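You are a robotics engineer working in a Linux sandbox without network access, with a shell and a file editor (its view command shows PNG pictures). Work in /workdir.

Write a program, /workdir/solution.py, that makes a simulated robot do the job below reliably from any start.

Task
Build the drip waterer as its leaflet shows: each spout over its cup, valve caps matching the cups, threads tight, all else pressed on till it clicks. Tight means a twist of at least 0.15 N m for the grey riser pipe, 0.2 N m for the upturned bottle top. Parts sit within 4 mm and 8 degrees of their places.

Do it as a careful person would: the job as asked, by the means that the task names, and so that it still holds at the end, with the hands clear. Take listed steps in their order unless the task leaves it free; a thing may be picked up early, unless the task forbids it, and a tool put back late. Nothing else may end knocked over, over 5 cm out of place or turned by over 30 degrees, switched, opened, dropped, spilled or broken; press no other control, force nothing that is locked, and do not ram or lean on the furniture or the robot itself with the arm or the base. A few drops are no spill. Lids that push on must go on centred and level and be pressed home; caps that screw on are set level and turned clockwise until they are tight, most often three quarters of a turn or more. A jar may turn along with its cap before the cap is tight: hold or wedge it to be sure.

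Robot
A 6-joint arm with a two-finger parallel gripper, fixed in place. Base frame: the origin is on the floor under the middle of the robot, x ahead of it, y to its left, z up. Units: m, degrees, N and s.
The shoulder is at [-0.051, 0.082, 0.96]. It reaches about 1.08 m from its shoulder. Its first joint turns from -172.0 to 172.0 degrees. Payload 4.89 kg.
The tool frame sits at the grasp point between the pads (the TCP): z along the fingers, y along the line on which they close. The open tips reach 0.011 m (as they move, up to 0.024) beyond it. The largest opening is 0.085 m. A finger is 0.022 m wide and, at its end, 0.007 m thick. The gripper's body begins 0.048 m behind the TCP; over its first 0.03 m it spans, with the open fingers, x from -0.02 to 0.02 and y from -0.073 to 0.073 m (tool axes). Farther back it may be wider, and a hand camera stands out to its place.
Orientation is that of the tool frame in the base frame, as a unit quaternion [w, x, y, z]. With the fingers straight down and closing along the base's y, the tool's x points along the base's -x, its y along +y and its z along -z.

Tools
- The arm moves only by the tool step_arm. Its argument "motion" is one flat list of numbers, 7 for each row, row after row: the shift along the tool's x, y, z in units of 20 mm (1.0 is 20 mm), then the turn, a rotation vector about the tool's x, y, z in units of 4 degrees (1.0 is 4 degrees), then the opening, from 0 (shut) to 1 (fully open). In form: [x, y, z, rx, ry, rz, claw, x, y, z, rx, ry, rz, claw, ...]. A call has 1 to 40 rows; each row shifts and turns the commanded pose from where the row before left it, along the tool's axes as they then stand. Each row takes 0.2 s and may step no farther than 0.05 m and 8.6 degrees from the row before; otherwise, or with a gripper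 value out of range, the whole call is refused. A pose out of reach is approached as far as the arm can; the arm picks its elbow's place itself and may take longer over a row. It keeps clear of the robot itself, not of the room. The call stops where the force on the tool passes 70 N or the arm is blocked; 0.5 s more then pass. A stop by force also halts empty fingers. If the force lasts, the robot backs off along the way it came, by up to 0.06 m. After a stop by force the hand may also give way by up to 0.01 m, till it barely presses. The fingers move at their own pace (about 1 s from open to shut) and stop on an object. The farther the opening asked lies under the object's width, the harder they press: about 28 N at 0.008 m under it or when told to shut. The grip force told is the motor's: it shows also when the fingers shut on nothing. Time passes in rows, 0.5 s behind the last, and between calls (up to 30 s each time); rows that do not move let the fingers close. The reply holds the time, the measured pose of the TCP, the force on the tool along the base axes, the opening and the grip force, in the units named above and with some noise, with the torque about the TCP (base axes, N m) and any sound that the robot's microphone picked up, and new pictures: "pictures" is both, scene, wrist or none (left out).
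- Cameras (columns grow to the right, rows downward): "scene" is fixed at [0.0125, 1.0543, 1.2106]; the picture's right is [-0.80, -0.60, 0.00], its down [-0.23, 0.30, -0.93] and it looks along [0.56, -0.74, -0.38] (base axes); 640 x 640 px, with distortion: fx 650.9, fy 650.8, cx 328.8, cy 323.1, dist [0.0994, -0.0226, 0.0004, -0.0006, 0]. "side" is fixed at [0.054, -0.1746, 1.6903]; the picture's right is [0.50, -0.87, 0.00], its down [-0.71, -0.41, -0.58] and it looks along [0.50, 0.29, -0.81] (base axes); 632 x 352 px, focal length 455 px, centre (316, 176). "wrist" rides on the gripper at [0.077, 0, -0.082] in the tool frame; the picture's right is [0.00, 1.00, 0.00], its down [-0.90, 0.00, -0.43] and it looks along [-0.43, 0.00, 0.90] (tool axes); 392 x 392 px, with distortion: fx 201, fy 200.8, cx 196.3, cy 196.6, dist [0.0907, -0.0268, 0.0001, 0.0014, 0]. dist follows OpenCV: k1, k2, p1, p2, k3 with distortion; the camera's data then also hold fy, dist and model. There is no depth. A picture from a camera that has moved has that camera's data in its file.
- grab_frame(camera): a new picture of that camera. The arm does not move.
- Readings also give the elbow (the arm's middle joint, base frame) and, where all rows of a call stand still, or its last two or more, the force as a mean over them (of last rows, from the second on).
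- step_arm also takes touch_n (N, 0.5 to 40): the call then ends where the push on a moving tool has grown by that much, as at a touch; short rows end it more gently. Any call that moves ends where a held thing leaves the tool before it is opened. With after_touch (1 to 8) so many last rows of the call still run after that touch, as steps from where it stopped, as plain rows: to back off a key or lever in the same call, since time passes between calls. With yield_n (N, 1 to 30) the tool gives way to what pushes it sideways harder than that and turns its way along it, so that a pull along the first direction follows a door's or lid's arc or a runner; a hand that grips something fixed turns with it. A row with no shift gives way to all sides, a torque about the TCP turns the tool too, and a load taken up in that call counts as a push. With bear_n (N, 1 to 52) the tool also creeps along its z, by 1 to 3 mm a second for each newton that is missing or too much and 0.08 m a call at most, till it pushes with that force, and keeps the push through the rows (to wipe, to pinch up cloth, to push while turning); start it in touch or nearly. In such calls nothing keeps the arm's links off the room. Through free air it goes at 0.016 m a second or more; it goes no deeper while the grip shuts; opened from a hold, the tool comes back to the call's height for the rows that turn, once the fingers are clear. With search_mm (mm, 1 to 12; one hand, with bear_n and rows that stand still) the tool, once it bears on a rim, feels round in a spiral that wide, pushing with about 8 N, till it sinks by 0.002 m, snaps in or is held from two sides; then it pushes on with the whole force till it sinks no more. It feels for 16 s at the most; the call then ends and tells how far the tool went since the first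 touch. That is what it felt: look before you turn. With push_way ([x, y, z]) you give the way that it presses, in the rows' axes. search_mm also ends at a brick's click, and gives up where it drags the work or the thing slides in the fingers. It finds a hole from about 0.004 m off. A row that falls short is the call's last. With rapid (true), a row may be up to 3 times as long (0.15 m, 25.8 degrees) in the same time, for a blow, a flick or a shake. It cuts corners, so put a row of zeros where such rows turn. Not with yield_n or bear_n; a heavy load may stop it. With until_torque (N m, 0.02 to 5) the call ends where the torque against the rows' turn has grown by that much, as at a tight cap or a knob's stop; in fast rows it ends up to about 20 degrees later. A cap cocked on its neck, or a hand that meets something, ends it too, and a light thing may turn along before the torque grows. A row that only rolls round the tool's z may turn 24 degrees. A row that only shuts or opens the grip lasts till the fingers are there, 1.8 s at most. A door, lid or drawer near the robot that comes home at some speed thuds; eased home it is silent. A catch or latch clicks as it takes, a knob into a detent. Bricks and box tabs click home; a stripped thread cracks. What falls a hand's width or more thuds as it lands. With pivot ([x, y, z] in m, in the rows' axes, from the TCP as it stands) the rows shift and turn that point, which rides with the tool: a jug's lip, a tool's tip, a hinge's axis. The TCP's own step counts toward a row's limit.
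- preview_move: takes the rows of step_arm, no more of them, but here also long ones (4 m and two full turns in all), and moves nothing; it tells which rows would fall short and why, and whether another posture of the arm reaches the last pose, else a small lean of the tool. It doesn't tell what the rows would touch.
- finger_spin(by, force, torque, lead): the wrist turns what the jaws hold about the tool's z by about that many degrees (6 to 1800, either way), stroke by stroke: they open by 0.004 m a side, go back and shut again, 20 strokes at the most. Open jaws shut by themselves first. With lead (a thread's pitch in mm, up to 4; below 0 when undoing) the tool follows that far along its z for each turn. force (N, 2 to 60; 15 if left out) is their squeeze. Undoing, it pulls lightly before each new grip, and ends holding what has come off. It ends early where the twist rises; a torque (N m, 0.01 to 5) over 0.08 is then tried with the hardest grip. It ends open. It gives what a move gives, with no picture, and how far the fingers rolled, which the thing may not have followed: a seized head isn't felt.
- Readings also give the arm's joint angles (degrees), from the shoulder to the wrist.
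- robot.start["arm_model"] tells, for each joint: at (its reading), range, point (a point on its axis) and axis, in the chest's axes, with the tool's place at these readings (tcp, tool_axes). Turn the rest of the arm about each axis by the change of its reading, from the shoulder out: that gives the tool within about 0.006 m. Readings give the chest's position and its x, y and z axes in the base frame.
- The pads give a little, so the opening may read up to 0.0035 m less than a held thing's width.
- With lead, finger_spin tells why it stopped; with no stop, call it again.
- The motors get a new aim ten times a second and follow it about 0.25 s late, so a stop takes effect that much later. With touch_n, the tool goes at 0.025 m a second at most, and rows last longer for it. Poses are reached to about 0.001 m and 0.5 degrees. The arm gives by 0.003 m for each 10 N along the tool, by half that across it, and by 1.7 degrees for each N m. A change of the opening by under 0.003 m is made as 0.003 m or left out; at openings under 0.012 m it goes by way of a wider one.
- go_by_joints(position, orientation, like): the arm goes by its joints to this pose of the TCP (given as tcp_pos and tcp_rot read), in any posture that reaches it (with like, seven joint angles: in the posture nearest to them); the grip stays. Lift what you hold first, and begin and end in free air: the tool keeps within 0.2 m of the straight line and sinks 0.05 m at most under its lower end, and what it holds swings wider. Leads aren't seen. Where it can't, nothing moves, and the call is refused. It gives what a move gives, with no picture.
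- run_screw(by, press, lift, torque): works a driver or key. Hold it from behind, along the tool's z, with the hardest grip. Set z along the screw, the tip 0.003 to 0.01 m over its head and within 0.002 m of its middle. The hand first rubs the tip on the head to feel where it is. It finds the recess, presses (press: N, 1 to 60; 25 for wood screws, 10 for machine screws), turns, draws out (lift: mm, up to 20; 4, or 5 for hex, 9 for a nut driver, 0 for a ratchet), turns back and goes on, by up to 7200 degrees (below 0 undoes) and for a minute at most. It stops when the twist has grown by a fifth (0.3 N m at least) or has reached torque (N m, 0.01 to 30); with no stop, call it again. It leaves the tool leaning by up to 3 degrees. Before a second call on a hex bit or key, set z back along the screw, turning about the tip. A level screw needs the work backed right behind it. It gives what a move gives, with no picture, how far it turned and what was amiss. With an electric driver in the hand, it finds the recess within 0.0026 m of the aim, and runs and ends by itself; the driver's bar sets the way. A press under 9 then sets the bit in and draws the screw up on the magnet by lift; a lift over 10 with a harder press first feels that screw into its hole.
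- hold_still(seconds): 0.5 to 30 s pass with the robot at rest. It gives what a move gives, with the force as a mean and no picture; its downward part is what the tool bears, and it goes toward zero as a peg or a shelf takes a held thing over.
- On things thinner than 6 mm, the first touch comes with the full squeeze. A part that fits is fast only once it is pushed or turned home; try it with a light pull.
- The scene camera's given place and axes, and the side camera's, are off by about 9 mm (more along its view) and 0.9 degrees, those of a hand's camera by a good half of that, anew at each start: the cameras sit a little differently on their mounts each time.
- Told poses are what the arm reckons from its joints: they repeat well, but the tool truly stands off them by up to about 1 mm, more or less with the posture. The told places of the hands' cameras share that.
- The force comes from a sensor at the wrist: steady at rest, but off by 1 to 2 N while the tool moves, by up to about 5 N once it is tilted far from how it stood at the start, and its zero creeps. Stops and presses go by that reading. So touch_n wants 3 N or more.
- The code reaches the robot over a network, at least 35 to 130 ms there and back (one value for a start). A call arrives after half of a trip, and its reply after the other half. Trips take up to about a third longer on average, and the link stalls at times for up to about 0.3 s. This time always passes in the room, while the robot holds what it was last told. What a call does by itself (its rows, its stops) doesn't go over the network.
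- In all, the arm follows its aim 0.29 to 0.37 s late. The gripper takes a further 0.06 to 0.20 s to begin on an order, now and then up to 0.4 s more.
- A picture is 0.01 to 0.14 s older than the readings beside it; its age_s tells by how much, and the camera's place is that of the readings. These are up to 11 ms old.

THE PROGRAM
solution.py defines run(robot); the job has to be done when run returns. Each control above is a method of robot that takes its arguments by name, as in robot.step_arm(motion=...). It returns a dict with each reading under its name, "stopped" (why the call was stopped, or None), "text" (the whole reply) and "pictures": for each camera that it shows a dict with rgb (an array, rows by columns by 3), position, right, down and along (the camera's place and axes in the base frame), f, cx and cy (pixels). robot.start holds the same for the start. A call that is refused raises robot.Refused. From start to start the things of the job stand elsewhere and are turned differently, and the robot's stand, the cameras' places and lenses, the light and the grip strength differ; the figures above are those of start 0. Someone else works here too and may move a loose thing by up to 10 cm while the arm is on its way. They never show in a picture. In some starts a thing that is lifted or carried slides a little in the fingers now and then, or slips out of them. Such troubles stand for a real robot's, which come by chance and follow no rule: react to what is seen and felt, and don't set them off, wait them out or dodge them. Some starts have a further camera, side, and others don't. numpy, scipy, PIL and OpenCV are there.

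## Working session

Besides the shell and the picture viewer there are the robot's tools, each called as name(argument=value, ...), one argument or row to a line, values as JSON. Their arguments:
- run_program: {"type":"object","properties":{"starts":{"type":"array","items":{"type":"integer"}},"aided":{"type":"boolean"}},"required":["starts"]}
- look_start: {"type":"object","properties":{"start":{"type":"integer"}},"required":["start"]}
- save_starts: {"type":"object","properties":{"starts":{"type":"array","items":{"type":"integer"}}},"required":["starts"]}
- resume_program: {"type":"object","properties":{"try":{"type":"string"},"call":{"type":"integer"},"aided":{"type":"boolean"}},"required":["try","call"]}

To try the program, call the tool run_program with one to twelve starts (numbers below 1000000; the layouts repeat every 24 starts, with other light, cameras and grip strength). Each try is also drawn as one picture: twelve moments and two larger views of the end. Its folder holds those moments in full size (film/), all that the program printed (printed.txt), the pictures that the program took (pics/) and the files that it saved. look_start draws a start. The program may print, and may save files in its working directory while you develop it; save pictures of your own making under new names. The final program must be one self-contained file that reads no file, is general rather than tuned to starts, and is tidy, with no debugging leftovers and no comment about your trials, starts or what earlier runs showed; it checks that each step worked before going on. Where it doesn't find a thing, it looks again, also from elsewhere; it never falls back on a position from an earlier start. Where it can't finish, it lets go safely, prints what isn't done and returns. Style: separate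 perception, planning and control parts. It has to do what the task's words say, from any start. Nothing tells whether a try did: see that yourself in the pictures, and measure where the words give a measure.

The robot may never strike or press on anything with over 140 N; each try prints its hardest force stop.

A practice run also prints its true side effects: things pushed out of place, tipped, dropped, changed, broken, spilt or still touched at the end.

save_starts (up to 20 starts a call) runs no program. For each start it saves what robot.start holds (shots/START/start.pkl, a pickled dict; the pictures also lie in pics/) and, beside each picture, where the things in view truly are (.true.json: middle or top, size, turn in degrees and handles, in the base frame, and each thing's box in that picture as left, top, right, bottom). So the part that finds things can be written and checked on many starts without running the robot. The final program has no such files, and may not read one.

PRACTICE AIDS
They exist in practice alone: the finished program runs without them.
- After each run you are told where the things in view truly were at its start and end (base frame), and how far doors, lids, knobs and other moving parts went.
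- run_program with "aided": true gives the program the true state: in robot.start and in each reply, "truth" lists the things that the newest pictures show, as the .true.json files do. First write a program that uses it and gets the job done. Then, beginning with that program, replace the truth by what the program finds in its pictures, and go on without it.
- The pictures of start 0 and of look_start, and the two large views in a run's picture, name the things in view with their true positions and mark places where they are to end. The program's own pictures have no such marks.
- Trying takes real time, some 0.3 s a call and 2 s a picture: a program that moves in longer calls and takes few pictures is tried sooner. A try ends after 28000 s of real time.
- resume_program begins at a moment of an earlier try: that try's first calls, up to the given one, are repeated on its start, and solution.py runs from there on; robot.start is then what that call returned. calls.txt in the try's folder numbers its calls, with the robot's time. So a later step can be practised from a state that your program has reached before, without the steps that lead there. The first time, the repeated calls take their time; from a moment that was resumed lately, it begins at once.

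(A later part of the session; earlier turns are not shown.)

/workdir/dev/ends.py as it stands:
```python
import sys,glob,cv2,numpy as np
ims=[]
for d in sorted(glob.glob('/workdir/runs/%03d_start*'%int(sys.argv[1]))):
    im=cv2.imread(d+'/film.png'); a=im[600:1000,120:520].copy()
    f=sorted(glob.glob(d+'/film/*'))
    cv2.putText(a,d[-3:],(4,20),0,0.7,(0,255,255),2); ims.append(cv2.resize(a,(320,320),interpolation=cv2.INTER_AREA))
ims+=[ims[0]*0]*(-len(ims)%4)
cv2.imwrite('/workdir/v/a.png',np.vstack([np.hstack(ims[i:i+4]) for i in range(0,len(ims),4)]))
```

View /workdir/v/a.png

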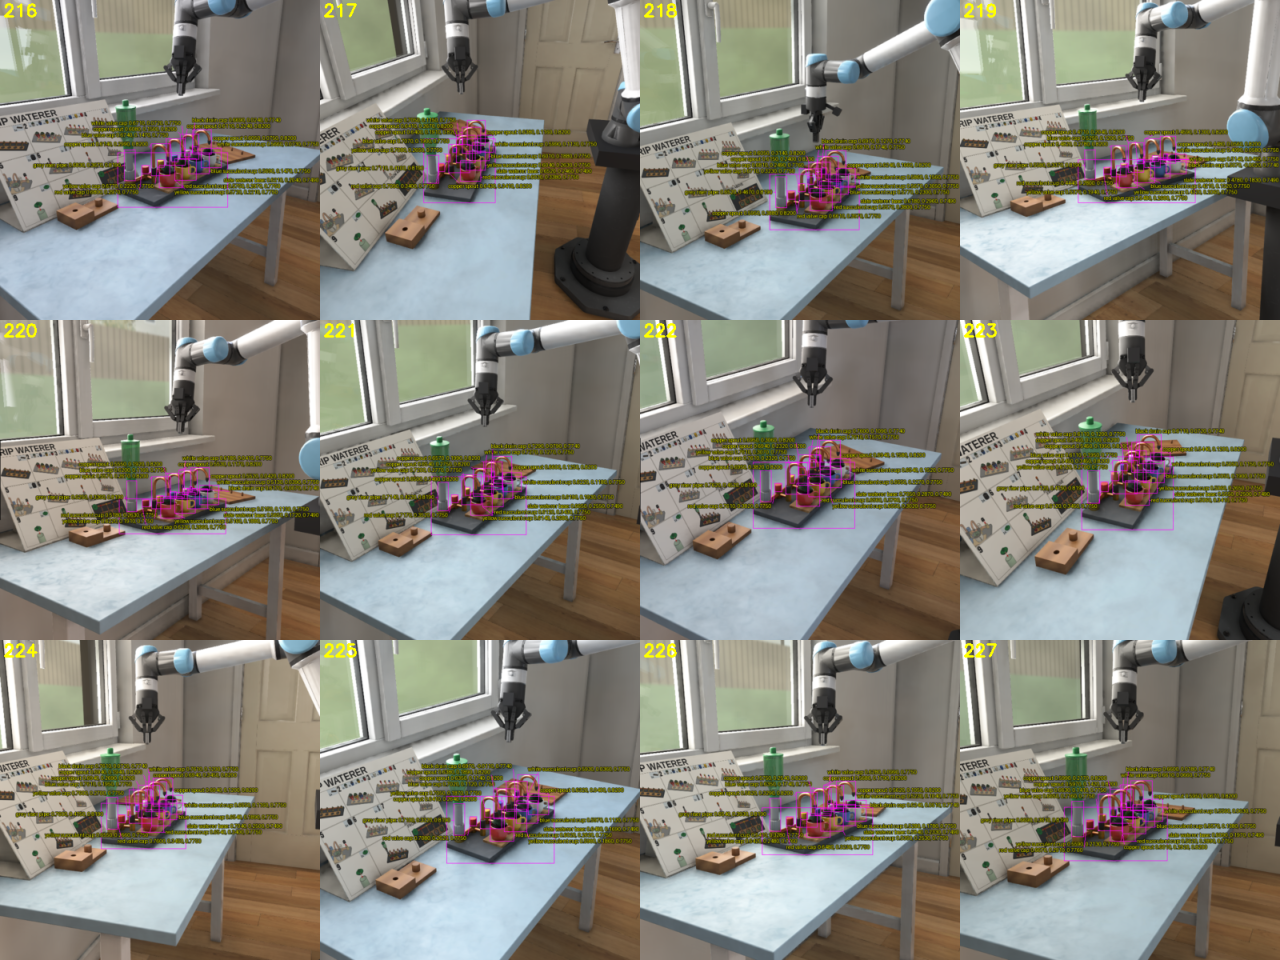

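run_program(
  starts=[228,229,230,231,232,233,234,235,236,237,238,239],
)

```text
start 228: the program ran to its end; ended at 1232 s after 636 calls; force stops 0; side effects: none; picture: runs/052_start228/film.png
truly, at the start (base frame, m): slate waterer base middle [0.699, 0.242, 0.749], turned -93.0 degrees; red succulent cup middle [0.524, 0.025, 0.757], turned 116.0 degrees; orange strainer middle [0.542, 0.581, 0.74], turned 128.0 degrees; blue succulent cup middle [0.571, -0.127, 0.757], turned 129.0 degrees; white succulent cup middle [0.5, 0.466, 0.757], turned -151.0 degrees; yellow succulent cup middle [0.65, 0.578, 0.757], turned -62.0 degrees; blue valve cap middle [0.791, 0.486, 0.73], turned -76.0 degrees; yellow valve cap middle [0.481, 0.305, 0.73], turned 129.0 degrees; copper spout middle [0.849, -0.089, 0.787], turned 177.0 degrees; copper spout middle [0.789, -0.086, 0.787], turned 177.0 degrees; copper spout middle [0.909, -0.092, 0.787], turned 177.0 degrees; white valve cap middle [0.55, 0.268, 0.73], turned 59.0 degrees; copper spout middle [0.969, -0.095, 0.787], turned 177.0 degrees; black drain cap middle [0.554, 0.361, 0.73], turned 140.0 degrees; grey riser pipe middle [0.653, 0.492, 0.735], turned 174.0 degrees; red valve cap middle [0.54, 0.109, 0.73], turned 77.0 degrees
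truly, at the end (base frame, m): slate waterer base middle [0.699, 0.242, 0.749], turned -93.0 degrees; red succulent cup middle [0.656, 0.336, 0.775], turned -154.0 degrees; orange strainer middle [0.765, 0.404, 0.87], turned 100.0 degrees; blue succulent cup middle [0.646, 0.186, 0.775], turned -151.0 degrees; white succulent cup middle [0.641, 0.111, 0.775], turned -153.0 degrees; yellow succulent cup middle [0.651, 0.261, 0.775], turned -155.0 degrees; blue valve cap middle [0.752, 0.184, 0.775], turned -119.0 degrees; yellow valve cap middle [0.756, 0.259, 0.775], turned 121.0 degrees; copper spout middle [0.69, 0.263, 0.82], turned -93.0 degrees; copper spout middle [0.694, 0.338, 0.82], turned -93.0 degrees; copper spout middle [0.685, 0.188, 0.82], turned -92.0 degrees; white valve cap middle [0.747, 0.109, 0.775], turned 39.0 degrees; copper spout middle [0.681, 0.112, 0.82], turned -92.0 degrees; black drain cap middle [0.744, 0.061, 0.774], turned 115.0 degrees; grey riser pipe middle [0.765, 0.404, 0.819], turned -57.0 degrees; red valve cap middle [0.76, 0.334, 0.775], turned 90.0 degrees
The waterer is built.

start 229: the program ran to its end; ended at 1219 s after 618 calls; force stops 0; side effects: none; picture: runs/052_start229/film.png
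truly, at the start (base frame, m): slate waterer base middle [0.613, 0.295, 0.749], turned -91.0 degrees; red succulent cup middle [0.437, 0.051, 0.757], turned 147.0 degrees; orange strainer middle [0.493, 0.633, 0.74], turned -151.0 degrees; blue succulent cup middle [0.436, -0.16, 0.757], turned 136.0 degrees; white succulent cup middle [0.348, 0.413, 0.757], turned -113.0 degrees; yellow succulent cup middle [0.382, 0.613, 0.757], turned -162.0 degrees; blue valve cap middle [0.439, 0.413, 0.73], turned -94.0 degrees; yellow valve cap middle [0.573, 0.052, 0.73], turned -62.0 degrees; copper spout middle [0.62, -0.079, 0.787], turned -178.0 degrees; copper spout middle [0.56, -0.081, 0.787], turned -178.0 degrees; copper spout middle [0.68, -0.078, 0.787], turned -178.0 degrees; white valve cap middle [0.383, 0.21, 0.73], turned 82.0 degrees; copper spout middle [0.74, -0.076, 0.787], turned -178.0 degrees; black drain cap middle [0.46, 0.229, 0.73], turned 105.0 degrees; grey riser pipe middle [0.464, 0.321, 0.735], turned 80.0 degrees; red valve cap middle [0.47, 0.179, 0.73], turned 71.0 degrees
truly, at the end (base frame, m): slate waterer base middle [0.613, 0.295, 0.749], turned -91.0 degrees; red succulent cup middle [0.565, 0.387, 0.775], turned -151.0 degrees; orange strainer middle [0.672, 0.459, 0.87], turned -174.0 degrees; blue succulent cup middle [0.563, 0.237, 0.775], turned -151.0 degrees; white succulent cup middle [0.56, 0.161, 0.775], turned -151.0 degrees; yellow succulent cup middle [0.564, 0.312, 0.775], turned -150.0 degrees; blue valve cap middle [0.668, 0.239, 0.775], turned -117.0 degrees; yellow valve cap middle [0.67, 0.314, 0.775], turned -47.0 degrees; copper spout middle [0.602, 0.24, 0.82], turned -90.0 degrees; copper spout middle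 [0.6, 0.165, 0.82], turned -91.0 degrees; copper spout middle [0.603, 0.315, 0.82], turned -90.0 degrees; white valve cap middle [0.667, 0.164, 0.775], turned 67.0 degrees; copper spout middle [0.605, 0.391, 0.82], turned -92.0 degrees; black drain cap middle [0.666, 0.116, 0.774], turned 53.0 degrees; grey riser pipe middle [0.673, 0.459, 0.819], turned -179.0 degrees; red valve cap middle [0.671, 0.389, 0.775], turned 100.0 degrees
The waterer is built.

start 230: the program ran to its end; ended at 1358 s after 693 calls; force stops 0; side effects: none; picture: runs/052_start230/film.png
truly, at the start (base frame, m): slate waterer base middle [0.708, 0.233, 0.749], turned -88.0 degrees; red succulent cup middle [0.561, 0.066, 0.757], turned -58.0 degrees; orange strainer middle [0.577, 0.516, 0.74], turned 65.0 degrees; blue succulent cup middle [0.562, -0.07, 0.757], turned 150.0 degrees; white succulent cup middle [0.462, 0.168, 0.757], turned -84.0 degrees; yellow succulent cup middle [0.567, 0.699, 0.757], turned -33.0 degrees; blue valve cap middle [0.507, 0.471, 0.73], turned 37.0 degrees; yellow valve cap middle [0.838, 0.135, 0.73], turned 72.0 degrees; copper spout middle [0.762, -0.126, 0.787], turned -162.0 degrees; copper spout middle [0.705, -0.145, 0.787], turned -162.0 degrees; copper spout middle [0.819, -0.107, 0.787], turned -162.0 degrees; white valve cap middle [0.588, 0.208, 0.73], turned 27.0 degrees; copper spout middle [0.876, -0.088, 0.787], turned -162.0 degrees; black drain cap middle [0.53, 0.224, 0.73], turned -4.0 degrees; grey riser pipe middle [0.479, 0.342, 0.735], turned 130.0 degrees; red valve cap middle [0.586, 0.288, 0.73], turned 156.0 degrees
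truly, at the end (base frame, m): slate waterer base middle [0.708, 0.233, 0.749], turned -88.0 degrees; red succulent cup middle [0.655, 0.322, 0.775], turned -149.0 degrees; orange strainer middle [0.758, 0.399, 0.87], turned 63.0 degrees; blue succulent cup middle [0.661, 0.171, 0.775], turned -146.0 degrees; white succulent cup middle [0.663, 0.097, 0.775], turned -149.0 degrees; yellow succulent cup middle [0.657, 0.247, 0.775], turned -145.0 degrees; blue valve cap middle [0.766, 0.18, 0.775], turned 10.0 degrees; yellow valve cap middle [0.763, 0.254, 0.775], turned 88.0 degrees; copper spout middle [0.699, 0.177, 0.82], turned -87.0 degrees; copper spout middle [0.702, 0.102, 0.82], turned -88.0 degrees; copper spout middle [0.697, 0.253, 0.82], turned -89.0 degrees; white valve cap middle [0.768, 0.105, 0.775], turned 29.0 degrees; copper spout middle [0.694, 0.327, 0.82], turned -88.0 degrees; black drain cap middle [0.77, 0.057, 0.774], turned -19.0 degrees; grey riser pipe middle [0.758, 0.399, 0.819], turned 178.0 degrees; red valve cap middle [0.761, 0.329, 0.775], turned 150.0 degrees
lid: it slipped out of the fingers
The waterer is built.

start 231: the program ran to its end; ended at 1195 s after 624 calls; force stops 0; side effects: none; picture: runs/052_start231/film.png
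truly, at the start (base frame, m): slate waterer base middle [0.655, 0.32, 0.749], turned -93.0 degrees; red succulent cup middle [0.474, 0.113, 0.757], turned 81.0 degrees; orange strainer middle [0.4, 0.742, 0.74], turned -58.0 degrees; blue succulent cup middle [0.885, 0.274, 0.757], turned -5.0 degrees; white succulent cup middle [0.5, 0.588, 0.757], turned 0.0 degrees; yellow succulent cup middle [0.616, 0.578, 0.757], turned 94.0 degrees; blue valve cap middle [0.449, 0.408, 0.73], turned 150.0 degrees; yellow valve cap middle [0.503, 0.484, 0.73], turned 171.0 degrees; copper spout middle [0.662, -0.004, 0.787], turned -174.0 degrees; copper spout middle [0.602, -0.011, 0.787], turned -174.0 degrees; copper spout middle [0.721, 0.003, 0.787], turned -174.0 degrees; white valve cap middle [0.495, 0.365, 0.73], turned 92.0 degrees; copper spout middle [0.781, 0.01, 0.787], turned -174.0 degrees; black drain cap middle [0.856, 0.339, 0.73], turned -27.0 degrees; grey riser pipe middle [0.595, 0.836, 0.735], turned -118.0 degrees; red valve cap middle [0.453, 0.713, 0.73], turned 151.0 degrees
truly, at the end (base frame, m): slate waterer base middle [0.655, 0.32, 0.749], turned -93.0 degrees; red succulent cup middle [0.61, 0.413, 0.775], turned -151.0 degrees; orange strainer middle [0.719, 0.482, 0.87], turned -96.0 degrees; blue succulent cup middle [0.603, 0.263, 0.775], turned -152.0 degrees; white succulent cup middle [0.599, 0.188, 0.775], turned -152.0 degrees; yellow succulent cup middle [0.606, 0.338, 0.775], turned -151.0 degrees; blue valve cap middle [0.708, 0.262, 0.775], turned 131.0 degrees; yellow valve cap middle [0.712, 0.337, 0.775], turned 149.0 degrees; copper spout middle [0.642, 0.266, 0.82], turned -93.0 degrees; copper spout middle [0.638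, 0.191, 0.82], turned -94.0 degrees; copper spout middle [0.645, 0.34, 0.82], turned -92.0 degrees; white valve cap middle [0.705, 0.187, 0.775], turned 68.0 degrees; copper spout middle [0.649, 0.415, 0.82], turned -92.0 degrees; black drain cap middle [0.703, 0.14, 0.774], turned -45.0 degrees; grey riser pipe middle [0.719, 0.482, 0.819], turned -46.0 degrees; red valve cap middle [0.715, 0.412, 0.775], turned 132.0 degrees
The waterer is built.

start 232: the program ran to its end; ended at 1274 s after 623 calls; force stops 0; side effects: none; picture: runs/052_start232/film.png
truly, at the start (base frame, m): slate waterer base middle [0.562, 0.215, 0.749], turned -90.0 degrees; red succulent cup middle [0.775, 0.091, 0.757], turned 52.0 degrees; orange strainer middle [0.492, 0.729, 0.74], turned -52.0 degrees; blue succulent cup middle [0.407, -0.017, 0.757], turned -160.0 degrees; white succulent cup middle [0.456, 0.527, 0.757], turned -133.0 degrees; yellow succulent cup middle [0.349, 0.606, 0.757], turned -88.0 degrees; blue valve cap middle [0.431, 0.323, 0.73], turned -103.0 degrees; yellow valve cap middle [0.416, 0.094, 0.73], turned 69.0 degrees; copper spout middle [0.615, -0.104, 0.787], turned -173.0 degrees; copper spout middle [0.556, -0.112, 0.787], turned -173.0 degrees; copper spout middle [0.675, -0.097, 0.787], turned -173.0 degrees; white valve cap middle [0.31, 0.445, 0.73], turned -19.0 degrees; copper spout middle [0.734, -0.089, 0.787], turned -173.0 degrees; black drain cap middle [0.325, -0.045, 0.73], turned -70.0 degrees; grey riser pipe middle [0.416, 0.412, 0.735], turned -102.0 degrees; red valve cap middle [0.322, 0.38, 0.73], turned -136.0 degrees
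truly, at the end (base frame, m): slate waterer base middle [0.562, 0.215, 0.749], turned -90.0 degrees; red succulent cup middle [0.513, 0.305, 0.775], turned -148.0 degrees; orange strainer middle [0.617, 0.381, 0.87], turned -76.0 degrees; blue succulent cup middle [0.514, 0.155, 0.775], turned -150.0 degrees; white succulent cup middle [0.513, 0.08, 0.775], turned -149.0 degrees; yellow succulent cup middle [0.514, 0.231, 0.775], turned -152.0 degrees; blue valve cap middle [0.619, 0.161, 0.775], turned -92.0 degrees; yellow valve cap middle [0.618, 0.236, 0.775], turned 98.0 degrees; copper spout middle [0.552, 0.16, 0.82], turned -90.0 degrees; copper spout middle [0.552, 0.085, 0.82], turned -89.0 degrees; copper spout middle [0.552, 0.235, 0.82], turned -89.0 degrees; white valve cap middle [0.619, 0.086, 0.775], turned -63.0 degrees; copper spout middle [0.551, 0.31, 0.82], turned -90.0 degrees; black drain cap middle [0.619, 0.038, 0.774], turned -64.0 degrees; grey riser pipe middle [0.618, 0.381, 0.819], turned -45.0 degrees; red valve cap middle [0.618, 0.311, 0.775], turned -165.0 degrees
The waterer is built.

start 233: the program ran to its end; ended at 1276 s after 660 calls; force stops 0; side effects: none; picture: runs/052_start233/film.png
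truly, at the start (base frame, m): slate waterer base middle [0.564, 0.295, 0.749], turned -92.0 degrees; red succulent cup middle [0.392, 0.275, 0.757], turned 160.0 degrees; orange strainer middle [0.464, 0.533, 0.74], turned -3.0 degrees; blue succulent cup middle [0.411, 0.041, 0.757], turned -124.0 degrees; white succulent cup middle [0.385, 0.529, 0.757], turned -147.0 degrees; yellow succulent cup middle [0.478, 0.795, 0.757], turned 112.0 degrees; blue valve cap middle [0.32, 0.674, 0.73], turned 106.0 degrees; yellow valve cap middle [0.317, 0.191, 0.73], turned -29.0 degrees; copper spout middle [0.592, -0.051, 0.787], turned -170.0 degrees; copper spout middle [0.533, -0.061, 0.787], turned -170.0 degrees; copper spout middle [0.651, -0.04, 0.787], turned -170.0 degrees; white valve cap middle [0.31, 0.13, 0.73], turned 102.0 degrees; copper spout middle [0.711, -0.03, 0.787], turned -170.0 degrees; black drain cap middle [0.757, 0.268, 0.73], turned -101.0 degrees; grey riser pipe middle [0.594, 0.805, 0.735], turned 158.0 degrees; red valve cap middle [0.515, 0.575, 0.73], turned 103.0 degrees
truly, at the end (base frame, m): slate waterer base middle [0.564, 0.295, 0.749], turned -92.0 degrees; red succulent cup middle [0.519, 0.387, 0.775], turned -153.0 degrees; orange strainer middle [0.627, 0.457, 0.87], turned -22.0 degrees; blue succulent cup middle [0.513, 0.237, 0.775], turned -152.0 degrees; white succulent cup middle [0.51, 0.162, 0.775], turned -151.0 degrees; yellow succulent cup middle [0.515, 0.313, 0.775], turned -150.0 degrees; blue valve cap middle [0.618, 0.238, 0.775], turned 43.0 degrees; yellow valve cap middle [0.621, 0.313, 0.775], turned -24.0 degrees; copper spout middle [0.551, 0.239, 0.82], turned -90.0 degrees; copper spout middle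 [0.548, 0.166, 0.82], turned -93.0 degrees; copper spout middle [0.554, 0.315, 0.82], turned -92.0 degrees; white valve cap middle [0.615, 0.163, 0.775], turned 105.0 degrees; copper spout middle [0.557, 0.39, 0.82], turned -93.0 degrees; black drain cap middle [0.613, 0.115, 0.774], turned -120.0 degrees; grey riser pipe middle [0.627, 0.458, 0.819], turned 124.0 degrees; red valve cap middle [0.624, 0.388, 0.775], turned 145.0 degrees
white cup: it is no longer where it was
The waterer is built.

start 234: the program ran to its end; ended at 1259 s after 664 calls; force stops 0; side effects: none; picture: runs/052_start234/film.png
truly, at the start (base frame, m): slate waterer base middle [0.552, 0.406, 0.749], turned -86.0 degrees; red succulent cup middle [0.354, 0.432, 0.757], turned 125.0 degrees; orange strainer middle [0.649, 0.636, 0.74], turned 89.0 degrees; blue succulent cup middle [0.333, 0.108, 0.757], turned -112.0 degrees; white succulent cup middle [0.391, 0.704, 0.757], turned 141.0 degrees; yellow succulent cup middle [0.496, 0.681, 0.757], turned -177.0 degrees; blue valve cap middle [0.352, 0.601, 0.73], turned 45.0 degrees; yellow valve cap middle [0.42, 0.127, 0.73], turned -19.0 degrees; copper spout middle [0.657, 0.03, 0.787], turned -151.0 degrees; copper spout middle [0.604, 0.001, 0.787], turned -151.0 degrees; copper spout middle [0.709, 0.059, 0.787], turned -151.0 degrees; white valve cap middle [0.396, 0.202, 0.73], turned 141.0 degrees; copper spout middle [0.761, 0.089, 0.787], turned -151.0 degrees; black drain cap middle [0.424, 0.423, 0.73], turned -17.0 degrees; grey riser pipe middle [0.54, 0.837, 0.735], turned 43.0 degrees; red valve cap middle [0.345, 0.513, 0.73], turned -141.0 degrees
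truly, at the end (base frame, m): slate waterer base middle [0.553, 0.406, 0.749], turned -86.0 degrees; red succulent cup middle [0.497, 0.493, 0.775], turned -145.0 degrees; blue succulent cup middle [0.507, 0.344, 0.775], turned -149.0 degrees; white succulent cup middle [0.513, 0.269, 0.775], turned -145.0 degrees; yellow succulent cup middle [0.503, 0.418, 0.775], turned -144.0 degrees; blue valve cap middle [0.612, 0.355, 0.775], turned 8.0 degrees; yellow valve cap middle [0.607, 0.43, 0.775], turned 17.0 degrees; copper spout middle [0.541, 0.425, 0.82], turned -85.0 degrees; copper spout middle [0.536, 0.499, 0.82], turned -84.0 degrees; copper spout middle [0.546, 0.351, 0.82], turned -88.0 degrees; white valve cap middle [0.617, 0.28, 0.775], turned 145.0 degrees; copper spout middle [0.551, 0.276, 0.82], turned -86.0 degrees; black drain cap middle [0.62, 0.232, 0.774], turned -45.0 degrees; grey riser pipe middle [0.598, 0.575, 0.819], turned 157.0 degrees; red valve cap middle [0.602, 0.505, 0.775], turned -154.0 degrees; upturned bottle top middle [0.598, 0.575, 0.925], turned -102.0 degrees
riser pipe: it slipped out of the fingers
The waterer is built.

start 235: the program ran to its end; ended at 1361 s after 690 calls; force stops 0; side effects: none; picture: runs/052_start235/film.png
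truly, at the start (base frame, m): slate waterer base middle [0.523, 0.38, 0.749], turned -90.0 degrees; red succulent cup middle [0.34, 0.245, 0.757], turned -25.0 degrees; orange strainer middle [0.408, 0.698, 0.728], turned -141.0 degrees; blue succulent cup middle [0.309, 0.031, 0.757], turned -133.0 degrees; white succulent cup middle [0.382, 0.655, 0.757], turned -138.0 degrees; yellow succulent cup middle [0.493, 0.915, 0.757], turned 148.0 degrees; blue valve cap middle [0.349, 0.528, 0.73], turned 19.0 degrees; yellow valve cap middle [0.332, 0.424, 0.73], turned -32.0 degrees; copper spout middle [0.558, 0.024, 0.787], turned -173.0 degrees; copper spout middle [0.499, 0.017, 0.787], turned -173.0 degrees; copper spout middle [0.618, 0.031, 0.787], turned -173.0 degrees; white valve cap middle [0.272, 0.423, 0.73], turned -59.0 degrees; copper spout middle [0.678, 0.039, 0.787], turned -173.0 degrees; black drain cap middle [0.415, 0.447, 0.73], turned -98.0 degrees; grey riser pipe middle [0.334, 0.83, 0.735], turned -177.0 degrees; red valve cap middle [0.34, 0.751, 0.73], turned 162.0 degrees
truly, at the end (base frame, m): slate waterer base middle [0.522, 0.38, 0.749], turned -90.0 degrees; red succulent cup middle [0.472, 0.472, 0.775], turned -151.0 degrees; orange strainer middle [0.578, 0.545, 0.87], turned 42.0 degrees; blue succulent cup middle [0.473, 0.321, 0.775], turned -152.0 degrees; white succulent cup middle [0.471, 0.245, 0.775], turned -149.0 degrees; yellow succulent cup middle [0.471, 0.397, 0.775], turned -153.0 degrees; blue valve cap middle [0.578, 0.325, 0.775], turned -8.0 degrees; yellow valve cap middle [0.578, 0.4, 0.775], turned -39.0 degrees; copper spout middle [0.511, 0.326, 0.82], turned -91.0 degrees; copper spout middle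 [0.511, 0.25, 0.82], turned -90.0 degrees; copper spout middle [0.511, 0.4, 0.82], turned -89.0 degrees; white valve cap middle [0.578, 0.25, 0.775], turned -89.0 degrees; copper spout middle [0.511, 0.475, 0.82], turned -90.0 degrees; black drain cap middle [0.578, 0.202, 0.774], turned -50.0 degrees; grey riser pipe middle [0.578, 0.545, 0.819], turned -40.0 degrees; red valve cap middle [0.578, 0.475, 0.775], turned -168.0 degrees
yellow cup: it is no longer where it was
The waterer is built.

start 236: the program ran to its end; ended at 1619 s after 851 calls; force stops 0; side effects: none; picture: runs/052_start236/film.png
truly, at the start (base frame, m): slate waterer base middle [0.612, 0.348, 0.749], turned -178.0 degrees; red succulent cup middle [0.327, 0.436, 0.757], turned 75.0 degrees; orange strainer middle [0.397, 0.594, 0.74], turned 77.0 degrees; blue succulent cup middle [0.397, -0.037, 0.757], turned -163.0 degrees; white succulent cup middle [0.33, 0.554, 0.757], turned -66.0 degrees; yellow succulent cup middle [0.39, 0.896, 0.757], turned 16.0 degrees; blue valve cap middle [0.544, 0.584, 0.73], turned 26.0 degrees; yellow valve cap middle [0.498, 0.588, 0.73], turned -15.0 degrees; copper spout middle [0.588, 0.106, 0.787], turned -164.0 degrees; copper spout middle [0.53, 0.089, 0.787], turned -164.0 degrees; copper spout middle [0.645, 0.123, 0.787], turned -164.0 degrees; white valve cap middle [0.259, 0.703, 0.73], turned -128.0 degrees; copper spout middle [0.703, 0.14, 0.787], turned -164.0 degrees; black drain cap middle [0.274, 0.084, 0.73], turned 89.0 degrees; grey riser pipe middle [0.42, 0.806, 0.735], turned 7.0 degrees; red valve cap middle [0.318, 0.35, 0.73], turned 55.0 degrees
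truly, at the end (base frame, m): slate waterer base middle [0.575, 0.345, 0.749], turned -179.0 degrees; red succulent cup middle [0.664, 0.397, 0.775], turned 121.0 degrees; orange strainer middle [0.741, 0.294, 0.87], turned 44.0 degrees; blue succulent cup middle [0.513, 0.393, 0.775], turned 122.0 degrees; white succulent cup middle [0.439, 0.392, 0.775], turned 121.0 degrees; yellow succulent cup middle [0.59, 0.396, 0.775], turned 119.0 degrees; blue valve cap middle [0.521, 0.288, 0.775], turned 28.0 degrees; yellow valve cap middle [0.596, 0.29, 0.775], turned 0.0 degrees; copper spout middle [0.595, 0.356, 0.82], turned -179.0 degrees; copper spout middle [0.669, 0.358, 0.82], turned -178.0 degrees; copper spout middle [0.52, 0.354, 0.82], turned -179.0 degrees; white valve cap middle [0.446, 0.286, 0.775], turned -151.0 degrees; copper spout middle [0.445, 0.352, 0.82], turned -179.0 degrees; black drain cap middle [0.398, 0.285, 0.774], turned 15.0 degrees; grey riser pipe middle [0.741, 0.293, 0.819], turned -97.0 degrees; red valve cap middle [0.671, 0.291, 0.775], turned 62.0 degrees
red cup: it is no longer where it was
yellow cup's spout: the fingers met something
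white cup's spout: the fingers met something
The waterer is built.

start 237: the program ran to its end; ended at 1561 s after 792 calls; force stops 0; side effects: none; picture: runs/052_start237/film.png
truly, at the start (base frame, m): slate waterer base middle [0.555, 0.35, 0.749], turned -90.0 degrees; red succulent cup middle [0.348, 0.159, 0.757], turned 12.0 degrees; orange strainer middle [0.532, 0.774, 0.74], turned -139.0 degrees; blue succulent cup middle [0.36, -0.045, 0.757], turned 172.0 degrees; white succulent cup middle [0.402, 0.589, 0.757], turned -149.0 degrees; yellow succulent cup middle [0.513, 0.648, 0.757], turned -109.0 degrees; blue valve cap middle [0.348, 0.27, 0.73], turned 57.0 degrees; yellow valve cap middle [0.444, 0.28, 0.73], turned 99.0 degrees; copper spout middle [0.606, -0.015, 0.787], turned 177.0 degrees; copper spout middle [0.546, -0.012, 0.787], turned 177.0 degrees; copper spout middle [0.665, -0.019, 0.787], turned 177.0 degrees; white valve cap middle [0.376, 0.513, 0.73], turned -31.0 degrees; copper spout middle [0.725, -0.022, 0.787], turned 177.0 degrees; black drain cap middle [0.693, 0.216, 0.73], turned 135.0 degrees; grey riser pipe middle [0.387, 0.447, 0.735], turned 4.0 degrees; red valve cap middle [0.393, 0.678, 0.73], turned -71.0 degrees
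truly, at the end (base frame, m): slate waterer base middle [0.555, 0.35, 0.749], turned -90.0 degrees; red succulent cup middle [0.506, 0.44, 0.775], turned -149.0 degrees; orange strainer middle [0.611, 0.514, 0.87], turned -163.0 degrees; blue succulent cup middle [0.506, 0.289, 0.775], turned -150.0 degrees; white succulent cup middle [0.505, 0.215, 0.775], turned -151.0 degrees; yellow succulent cup middle [0.504, 0.366, 0.775], turned -152.0 degrees; blue valve cap middle [0.611, 0.295, 0.775], turned 51.0 degrees; yellow valve cap middle [0.611, 0.37, 0.775], turned -52.0 degrees; copper spout middle [0.544, 0.37, 0.82], turned -90.0 degrees; copper spout middle [0.544, 0.295, 0.82], turned -90.0 degrees; copper spout middle [0.544, 0.22, 0.82], turned -90.0 degrees; white valve cap middle [0.611, 0.22, 0.775], turned -61.0 degrees; copper spout middle [0.544, 0.445, 0.82], turned -90.0 degrees; black drain cap middle [0.611, 0.172, 0.774], turned 120.0 degrees; grey riser pipe middle [0.611, 0.515, 0.819], turned -164.0 degrees; red valve cap middle [0.611, 0.445, 0.775], turned -90.0 degrees
red cup: it is not to be seen in its place
yellow cup's spout: it slipped out of the fingers
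yellow cup's spout: the arm finds no way there
The waterer is built.

start 238: the program ran to its end; ended at 1869 s after 969 calls; force stops 0; side effects: none; picture: runs/052_start238/film.png
truly, at the start (base frame, m): slate waterer base middle [0.506, 0.422, 0.749], turned -90.0 degrees; red succulent cup middle [0.321, 0.176, 0.757], turned -64.0 degrees; orange strainer middle [0.626, 0.369, 0.74], turned 98.0 degrees; blue succulent cup middle [0.387, 0.066, 0.757], turned -100.0 degrees; white succulent cup middle [0.281, 0.589, 0.757], turned -153.0 degrees; yellow succulent cup middle [0.398, 0.68, 0.757], turned 102.0 degrees; blue valve cap middle [0.322, 0.356, 0.73], turned -38.0 degrees; yellow valve cap middle [0.332, 0.283, 0.73], turned -161.0 degrees; copper spout middle [0.54, 0.074, 0.787], turned 171.0 degrees; copper spout middle [0.48, 0.083, 0.787], turned 171.0 degrees; copper spout middle [0.599, 0.065, 0.787], turned 171.0 degrees; white valve cap middle [0.467, 0.676, 0.73], turned 138.0 degrees; copper spout middle [0.658, 0.056, 0.787], turned 171.0 degrees; black drain cap middle [0.397, 0.143, 0.73], turned 148.0 degrees; grey riser pipe middle [0.375, 0.891, 0.735], turned 27.0 degrees; red valve cap middle [0.386, 0.472, 0.73], turned 161.0 degrees
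truly, at the end (base frame, m): slate waterer base middle [0.506, 0.422, 0.749], turned -90.0 degrees; red succulent cup middle [0.457, 0.512, 0.775], turned -150.0 degrees; orange strainer middle [0.562, 0.586, 0.87], turned 106.0 degrees; blue succulent cup middle [0.456, 0.363, 0.775], turned -151.0 degrees; white succulent cup middle [0.457, 0.287, 0.775], turned -150.0 degrees; yellow succulent cup middle [0.456, 0.437, 0.775], turned -148.0 degrees; blue valve cap middle [0.562, 0.367, 0.775], turned -43.0 degrees; yellow valve cap middle [0.562, 0.442, 0.775], turned -163.0 degrees; copper spout middle [0.496, 0.292, 0.82], turned -90.0 degrees; copper spout middle [0.496, 0.367, 0.82], turned -89.0 degrees; copper spout middle [0.496, 0.442, 0.82], turned -91.0 degrees; white valve cap middle [0.562, 0.292, 0.775], turned 104.0 degrees; copper spout middle [0.496, 0.517, 0.82], turned -90.0 degrees; black drain cap middle [0.562, 0.244, 0.774], turned 153.0 degrees; grey riser pipe middle [0.562, 0.587, 0.819], turned 158.0 degrees; red valve cap middle [0.562, 0.517, 0.775], turned 177.0 degrees
blue cup's spout: it slipped out of the fingers
riser pipe: it slipped out of the fingers
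bottle top: it does not slide onto its seat
The waterer is built.

start 239: the program ran to its end; ended at 2328 s after 1233 calls; force stops 0; side effects: none; picture: runs/052_start239/film.png
truly, at the start (base frame, m): slate waterer base middle [0.723, 0.199, 0.749], turned -177.0 degrees; red succulent cup middle [0.474, 0.038, 0.757], turned 12.0 degrees; orange strainer middle [0.512, 0.526, 0.728], turned 74.0 degrees; blue succulent cup middle [0.46, -0.062, 0.757], turned 147.0 degrees; white succulent cup middle [0.442, 0.557, 0.757], turned -141.0 degrees; yellow succulent cup middle [0.519, 0.41, 0.757], turned -26.0 degrees; blue valve cap middle [0.721, 0.449, 0.73], turned 98.0 degrees; yellow valve cap middle [0.801, 0.077, 0.73], turned 128.0 degrees; copper spout middle [0.667, -0.051, 0.787], turned -179.0 degrees; copper spout middle [0.607, -0.052, 0.787], turned -179.0 degrees; copper spout middle [0.727, -0.05, 0.787], turned -179.0 degrees; white valve cap middle [0.517, 0.502, 0.73], turned -8.0 degrees; copper spout middle [0.787, -0.049, 0.787], turned -179.0 degrees; black drain cap middle [0.697, 0.324, 0.73], turned 35.0 degrees; grey riser pipe middle [0.638, 0.427, 0.735], turned 103.0 degrees; red valve cap middle [0.507, 0.634, 0.73], turned -162.0 degrees
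truly, at the end (base frame, m): slate waterer base middle [0.686, 0.197, 0.749], turned -178.0 degrees; red succulent cup middle [0.775, 0.249, 0.775], turned 121.0 degrees; orange strainer middle [0.853, 0.147, 0.87], turned -112.0 degrees; blue succulent cup middle [0.625, 0.244, 0.775], turned 122.0 degrees; white succulent cup middle [0.55, 0.242, 0.775], turned 122.0 degrees; yellow succulent cup middle [0.699, 0.247, 0.775], turned 124.0 degrees; blue valve cap middle [0.633, 0.139, 0.775], turned 27.0 degrees; yellow valve cap middle [0.708, 0.141, 0.775], turned 107.0 degrees; copper spout middle [0.631, 0.205, 0.82], turned -178.0 degrees; copper spout middle [0.556, 0.202, 0.82], turned -178.0 degrees; copper spout middle [0.705, 0.208, 0.82], turned -177.0 degrees; white valve cap middle [0.558, 0.136, 0.775], turned -154.0 degrees; copper spout middle [0.78, 0.211, 0.82], turned -177.0 degrees; black drain cap middle [0.51, 0.134, 0.774], turned 89.0 degrees; grey riser pipe middle [0.853, 0.146, 0.819], turned -142.0 degrees; red valve cap middle [0.783, 0.144, 0.775], turned 51.0 degrees
red cup: it is not to be seen in its place
red cup: it is not to be seen in its place
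red cup: it does not slide onto its seat
red cup: it is not to be seen in its place
red cup: it does not slide onto its seat
yellow cup: it is not to be seen in its place
The waterer is built.
```

```bash
cd /workdir; ls runs/051_start226; head -c 1500 runs/051_start226/calls.txt; echo; cat runs/051_start226/printed.txt; for s in 216 217 218 219 220 221 222 223 224 225 226 227; do echo -n "$s clicks: "; grep -ci click runs/051_start$s/calls.txt; done
```

```text
calls.txt
film
film.png
pics
printed.txt
solution.py
1 0.9 s step_arm
2 2.9 s step_arm
3 3.0 s preview_move
4 5.8 s step_arm
5 5.9 s grab_frame
6 6.0 s preview_move
7 8.4 s step_arm
8 8.5 s grab_frame
9 8.5 s preview_move
10 11.0 s step_arm
11 11.0 s grab_frame
12 11.1 s preview_move
13 13.6 s step_arm
14 13.6 s grab_frame
15 14.1 s preview_move
16 15.9 s step_arm
17 16.0 s grab_frame
18 16.0 s preview_move
19 19.5 s step_arm
20 19.5 s grab_frame
21 19.6 s preview_move
22 23.1 s step_arm
23 23.1 s grab_frame
24 23.3 s preview_move
25 26.8 s step_arm
26 26.8 s grab_frame
27 26.9 s preview_move
28 29.9 s step_arm
29 30.0 s grab_frame
30 30.1 s preview_move
31 32.7 s step_arm
32 32.8 s grab_frame
33 32.8 s preview_move
34 35.7 s step_arm
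35 35.7 s grab_frame
36 35.8 s preview_move
37 39.2 s step_arm
38 39.3 s grab_frame
39 39.4 s preview_move
40 42.8 s step_arm
41 42.9 s grab_frame
42 42.9 s preview_move
43 46.4 s step_arm
44 46.4 s grab_frame
45 49.0 s preview_move
46 54.1 s step_arm
47 54.1 s grab_frame
48 54.2 s preview_move
49 57.5 s step_arm
50 57.5 s grab_frame
51 57.6 s preview_move
52 61.0 s step_arm
53 61.1 s grab_frame
54 61.2 s preview_move
55 64.2 s step_arm
56 64.3 s grab_frame
57 64.3 s preview_move
58 67.8 s step_arm
59 67.8 s grab_frame
60 67.9 s preview_move
61 71.2 s step_arm
62 71.2 s grab_frame
63 86.5 s preview_move
64 93.4 s step_arm
65 93.4 s grab_frame
66 93.5 s preview_move
67 98.4 s step_arm
68 98.5 s grab_frame
69 98.5 s preview_move
70 101.4 s step_arm
71 101.5 s grab_frame
72 102.3 s preview_move
73 10
red cup: it is not to be seen in its place
The waterer is built.
216 clicks: 0
217 clicks: 0
218 clicks: 0
219 clicks: 0
220 clicks: 0
221 clicks: 0
222 clicks: 0
223 clicks: 0
224 clicks: 0
225 clicks: 0
226 clicks: 0
227 clicks: 0
```

```bash
cd /workdir && md5sum solution.py /tmp/final_v4.py && python dev/ends.py 052
```

```text
d9f1057c39e8ee6d87f8cde33a23d87f  solution.py
d9f1057c39e8ee6d87f8cde33a23d87f  /tmp/final_v4.py
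```

View /workdir/v/a.png

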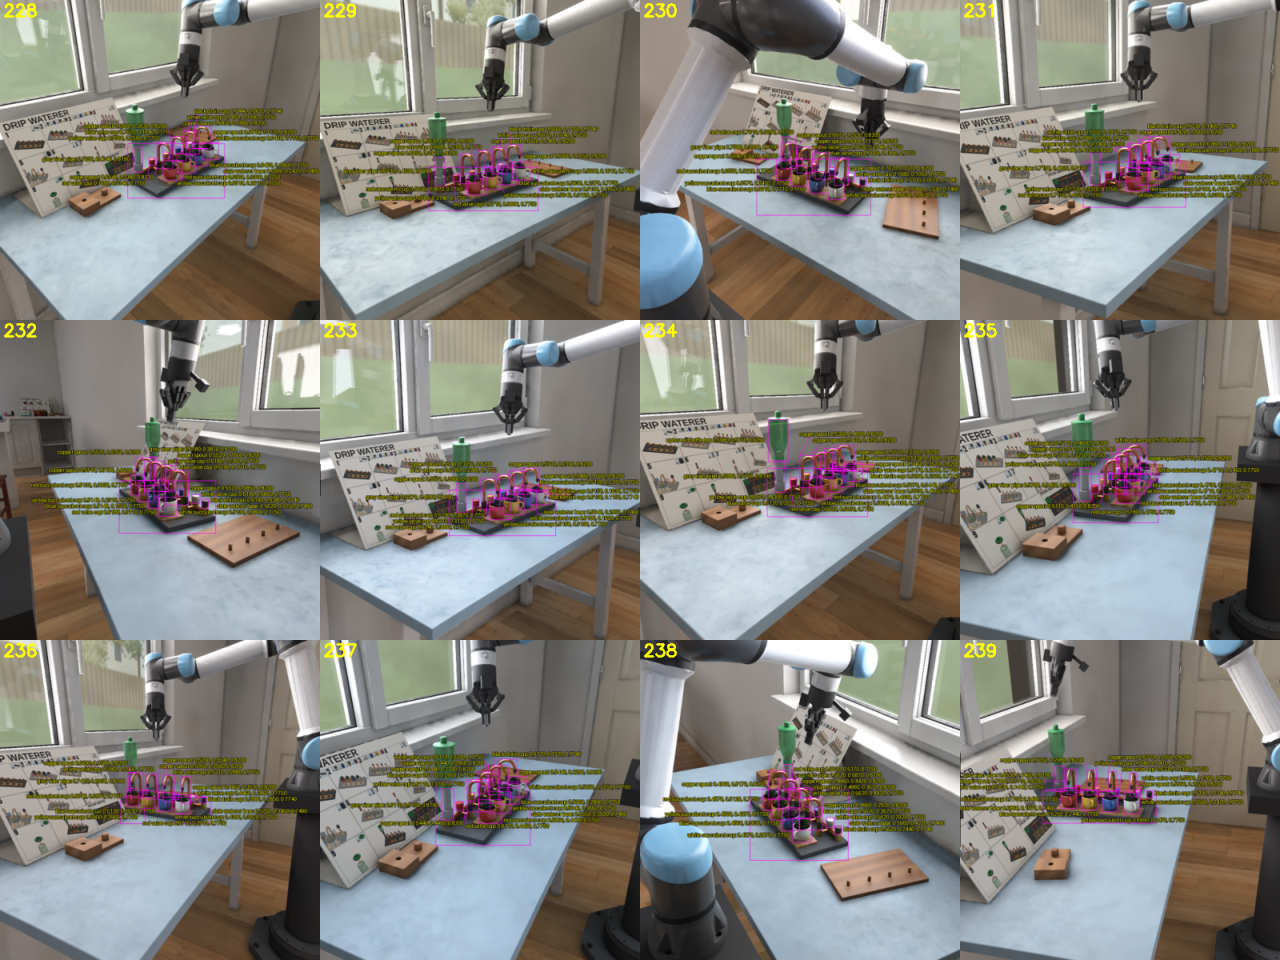

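View /workdir/runs/052_start234/film.png

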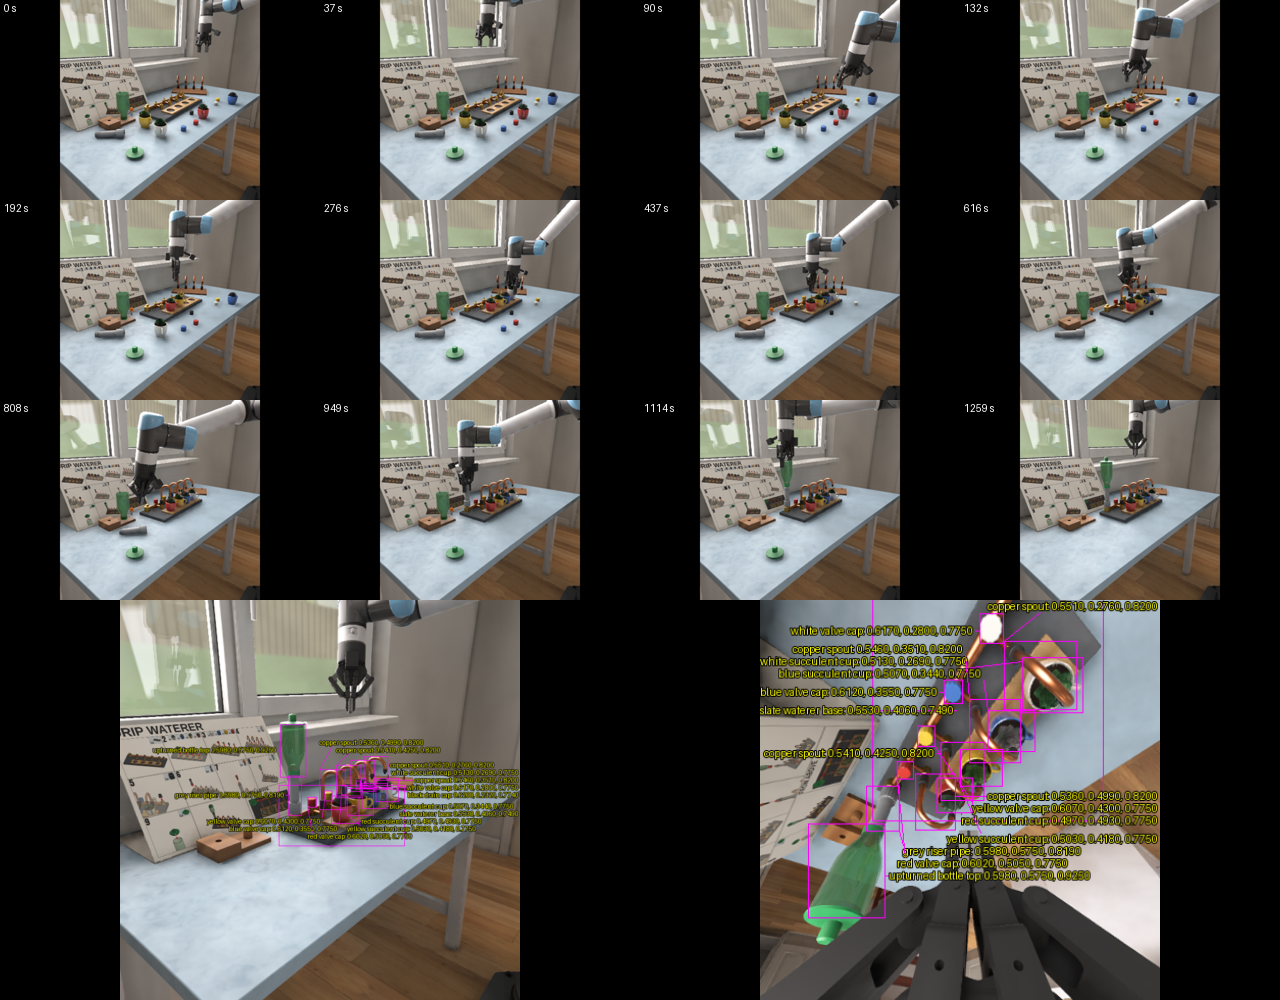

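```bash
cd /workdir && cat src/i_job.py
```

```text
# ======================================================================================
# The job
# ======================================================================================

ROUNDS, ATTEMPTS, MOST_TIME = 3, 7, 9000
MOST_DRAG = 0.043


class Job:
    """Puts the parts on the base, one by one in the leaflet's order."""

    def __init__(self, robot):
        self.scene, self.arm = Scene(), Arm(robot)
        self.planner = Planner(self.scene)
        self.hand = Hand(self.arm, self.planner)
        self.scout = Scout(self.hand)
        self.doubted = np.eye(4)

    def make_room(self, origin):
        """Draws the base a little way out from under the window sill if the riser is cramped there."""
        base = self.scene.base
        way = np.array([origin[0] - MOST_DRAG - base.centre[0], 0, 0])
        if self.scene.sill_gap < 0.07 and way[0] < -0.005:
            _, (tool, grasp) = self.hand.reach_one_of(
                self.planner.base_grips(), lambda option: [option[1][0] @ shift(z=-BACK_OFF), option[1][1].opening])
            seen = self.scout.still_there(base, self.scout.look()) is not None
            if seen:
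                self.hand.drag(base, tool, grasp.width, way)
            self.scout.locate(base)
            DEBUG("dragged", base.centre - origin, self.scene.sill_gap, ERR(base, base.pose))
            if not seen or base.centre[0] > origin[0] - MOST_DRAG + 0.01:
                raise Trouble("the base is still under the sill")

    def take(self, part, goal):
        """Takes hold of the part with a grasp that suits the goal. A last glance may call that off, once per place."""
        _, grasp = self.hand.reach_one_of(
            self.planner.transfers(part, part.pose, goal),
            lambda option: [part.pose @ option[1].tool @ shift(z=-BACK_OFF), option[1].opening])
        DEBUG("grasp", grasp.key, grasp.bearing)
        pose = self.scout.still_there(part, self.scout.look())
        if pose is not None:
            part.pose = pose
        elif apart(part.kind, part.pose, self.doubted) > 0.003:
            self.doubted = part.pose
            raise Trouble("it is no longer where it was")
        self.hand.close_on(part, part.pose @ grasp.tool, grasp.width)
        SNAP(self.scout)
        part.clicked = False
        self.arm.sounds.clear()

    def set_down(self, part, goal, joint):
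        """Brings the held part to a pose on the table, or on the base wherever that now is, and lowers it there."""
        hand, base = self.hand, self.scene.base
        place, height = inverse(base.pose) @ goal, joint.entry + 0.014

        def hover():
            settings = self.planner.settings(part, base.pose @ place, hand.hold, hand.width + RELEASE)
            return hand.reach_one_of(settings, lambda option: [raised(option[1], height)])[1]

        for tries in (7, 14, 21):
            if tries == 14:
                self.scout.locate(base)
            tool = hover()
            if joint is not ON_TABLE:
                view = self.scout.look()
                seen = self.scout.still_there(base, view)
                if seen is None and tries == 7:
                    continue
                if self.scout.notices_slide(view):
                    tool = hover()
                tool = tool if seen is None else seen @ inverse(base.pose) @ tool
            if hand.lower(tool, joint, tries):
                return
            hand.rise(height)
        raise Trouble("it does not slide onto its seat")

    def carry(self, part, goal, joint):
        """Picks the part up and leaves it at the goal; a spout that is seen to be held true is pushed home at once."""
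        self.take(part, goal)
        self.hand.lift_off()
        self.set_down(part, goal, joint)
        if joint is part.joint and part.beneath and "thud" in self.arm.sounds:
            raise Trouble("something fell from under it")
        if joint is part.joint and joint.fixing == "push" and faces_camera(self.hand.hold):
            self.hand.push_home()
        self.hand.let_go()
        part.clicked = self.arm.clicked and joint is not ON_TABLE

    def restand(self, part):
        """Moves the part to where it can be taken anew for its goal."""
        pose, joint = next(self.planner.stopovers(part), (None, None))
        if pose is None:
            raise Trouble("there is no way to take it")
        DEBUG("stopover", part.name, pose[:3, 2:].T.round(3).tolist())
        self.carry(part, pose, joint)
        self.scout.locate(part)

    def seat(self, part):
        """Gets the part onto its seat, by way of stopovers if it can't go straight there."""
        for other in self.planner.in_the_way(part):
            self.scout.locate(other)
            if next(self.planner.stopovers(other), None):
                self.restand(other)
        for _ in range(5):
            goal = self.scene.goal(part)
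            if is_handy(part, part.pose) and self.planner.transfer_cost(part, part.pose, goal) < np.inf:
                return self.carry(part, goal, part.joint)
            self.restand(part)
            if self.scene.is_seated(part, part.pose):
                return
        raise Trouble("it can't be stood up")

    def push_on(self, part):
        """Takes a spout anew on its stem and turns it true before pushing it home, for it sticks as it clicks."""
        if not self.scout.finds_seated(part):
            raise Trouble("it does not stand on its stem")
        goal = raised(self.scene.goal(part), LOOSE_SPOUT[2, 3])
        self.take(part, goal)
        self.hand.go(goal @ inverse(self.hand.hold), step=0.004)
        self.hand.push_home()
        self.hand.let_go()

    def choose_spout(self, part):
        """The spouts are all alike, so this one trades places with the loose one that should go next."""
        loose = [other for other in self.scene.parts if other.kind is SPOUT and not other.fixed and not other.clicked]
        if part in loose:
            part.trade_with(min(loose, key=lambda other: self.planner.spout_rank(other, self.scene.goal(part))))

    def make_sure_of(self, part):
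        """Puts a part in anew if a mishap has thrown it out of its place."""
        if not self.scout.confirms(part, self.scout.inspect(part, part.pose)):
            part.fixed = False
            self.install(part)

    def install(self, part):
        hand, fixing = self.hand, part.joint.fixing
        self.choose_spout(part)
        if not self.scout.finds_seated(part) and part.in_vain % 3 == 2:
            self.scout.look_elsewhere(part)
        if not self.scene.is_seated(part, part.pose):
            if part.beneath and part.failures:
                self.make_sure_of(part.beneath)
            self.seat(part)
        if fixing in ("press", "push") and not part.clicked:
            (hand.press if fixing == "press" else self.push_on)(part)
            part.clicked = self.arm.clicked
            if not part.clicked:
                raise Trouble("it does not click")
        if fixing == "screw":
            hand.screw(part, self.scene.goal(part))
            part.clicked = True
        part.pose = self.scene.goal(part)
        if not self.scout.sees_in_place(part):
            raise Trouble("it is not to be seen in its place")
        part.fixed = True

    def put_aside(self, part):
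        """Lowers the held part onto a free spot of the table, or else onto whatever is beneath it."""
        hand = self.hand
        with contextlib.suppress(Trouble):
            hand.lift()
            for pose in self.planner.resting_places(part):
                if next(self.planner.settings(part, pose, hand.hold, hand.width + RELEASE), None):
                    return self.set_down(part, pose, ON_TABLE)
        if hand.part is not None:
            hand.feel(raised(self.arm.aim, self.scene.level - part.centre[2]), ON_TABLE.force, step=0.004)

    def recover(self):
        """Frees the hand and draws it back."""
            if self.hand.part is not None:
                self.put_aside(self.hand.part)
            if self.arm.asked == 0 and self.arm.opening > 0.002:
                self.hand.release(self.arm.opening + RELEASE)
            self.hand.back_off()

    def attempt(self, name, step, part=None):
        """Tries a step till it works, a few times at most; tells whether it did."""
        for _ in range(ATTEMPTS):
            if self.arm.reading["time_s"] > MOST_TIME:
                break
            try:
                DEBUG("=====", name)
                step()
                return True
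            except Exception as trouble:
                DEBUG(traceback.format_exc()) if not isinstance(trouble, Trouble) else None
                print(f"{name}: {trouble}")
                if part is not None:
                    part.failures, part.in_vain = part.failures + 1, part.in_vain + 1
                self.recover()
        return False

    def run(self):
        parts = self.scene.parts
        if self.attempt("survey", self.scout.survey):
            self.attempt("making room", functools.partial(self.make_room, self.scene.base.centre))
            for _ in range(ROUNDS):
                for part in parts:
                    if not part.fixed and (part.after is None or part.after.fixed):
                        self.attempt(part.name, functools.partial(self.install, part), part)
                self.attempt("review", self.scout.review)
                if all(part.fixed for part in parts):
                    return print("The waterer is built.")
        print("Not done: " + ", ".join(part.name for part in parts if not part.fixed))


def run(robot):
    Job(robot).run()
```

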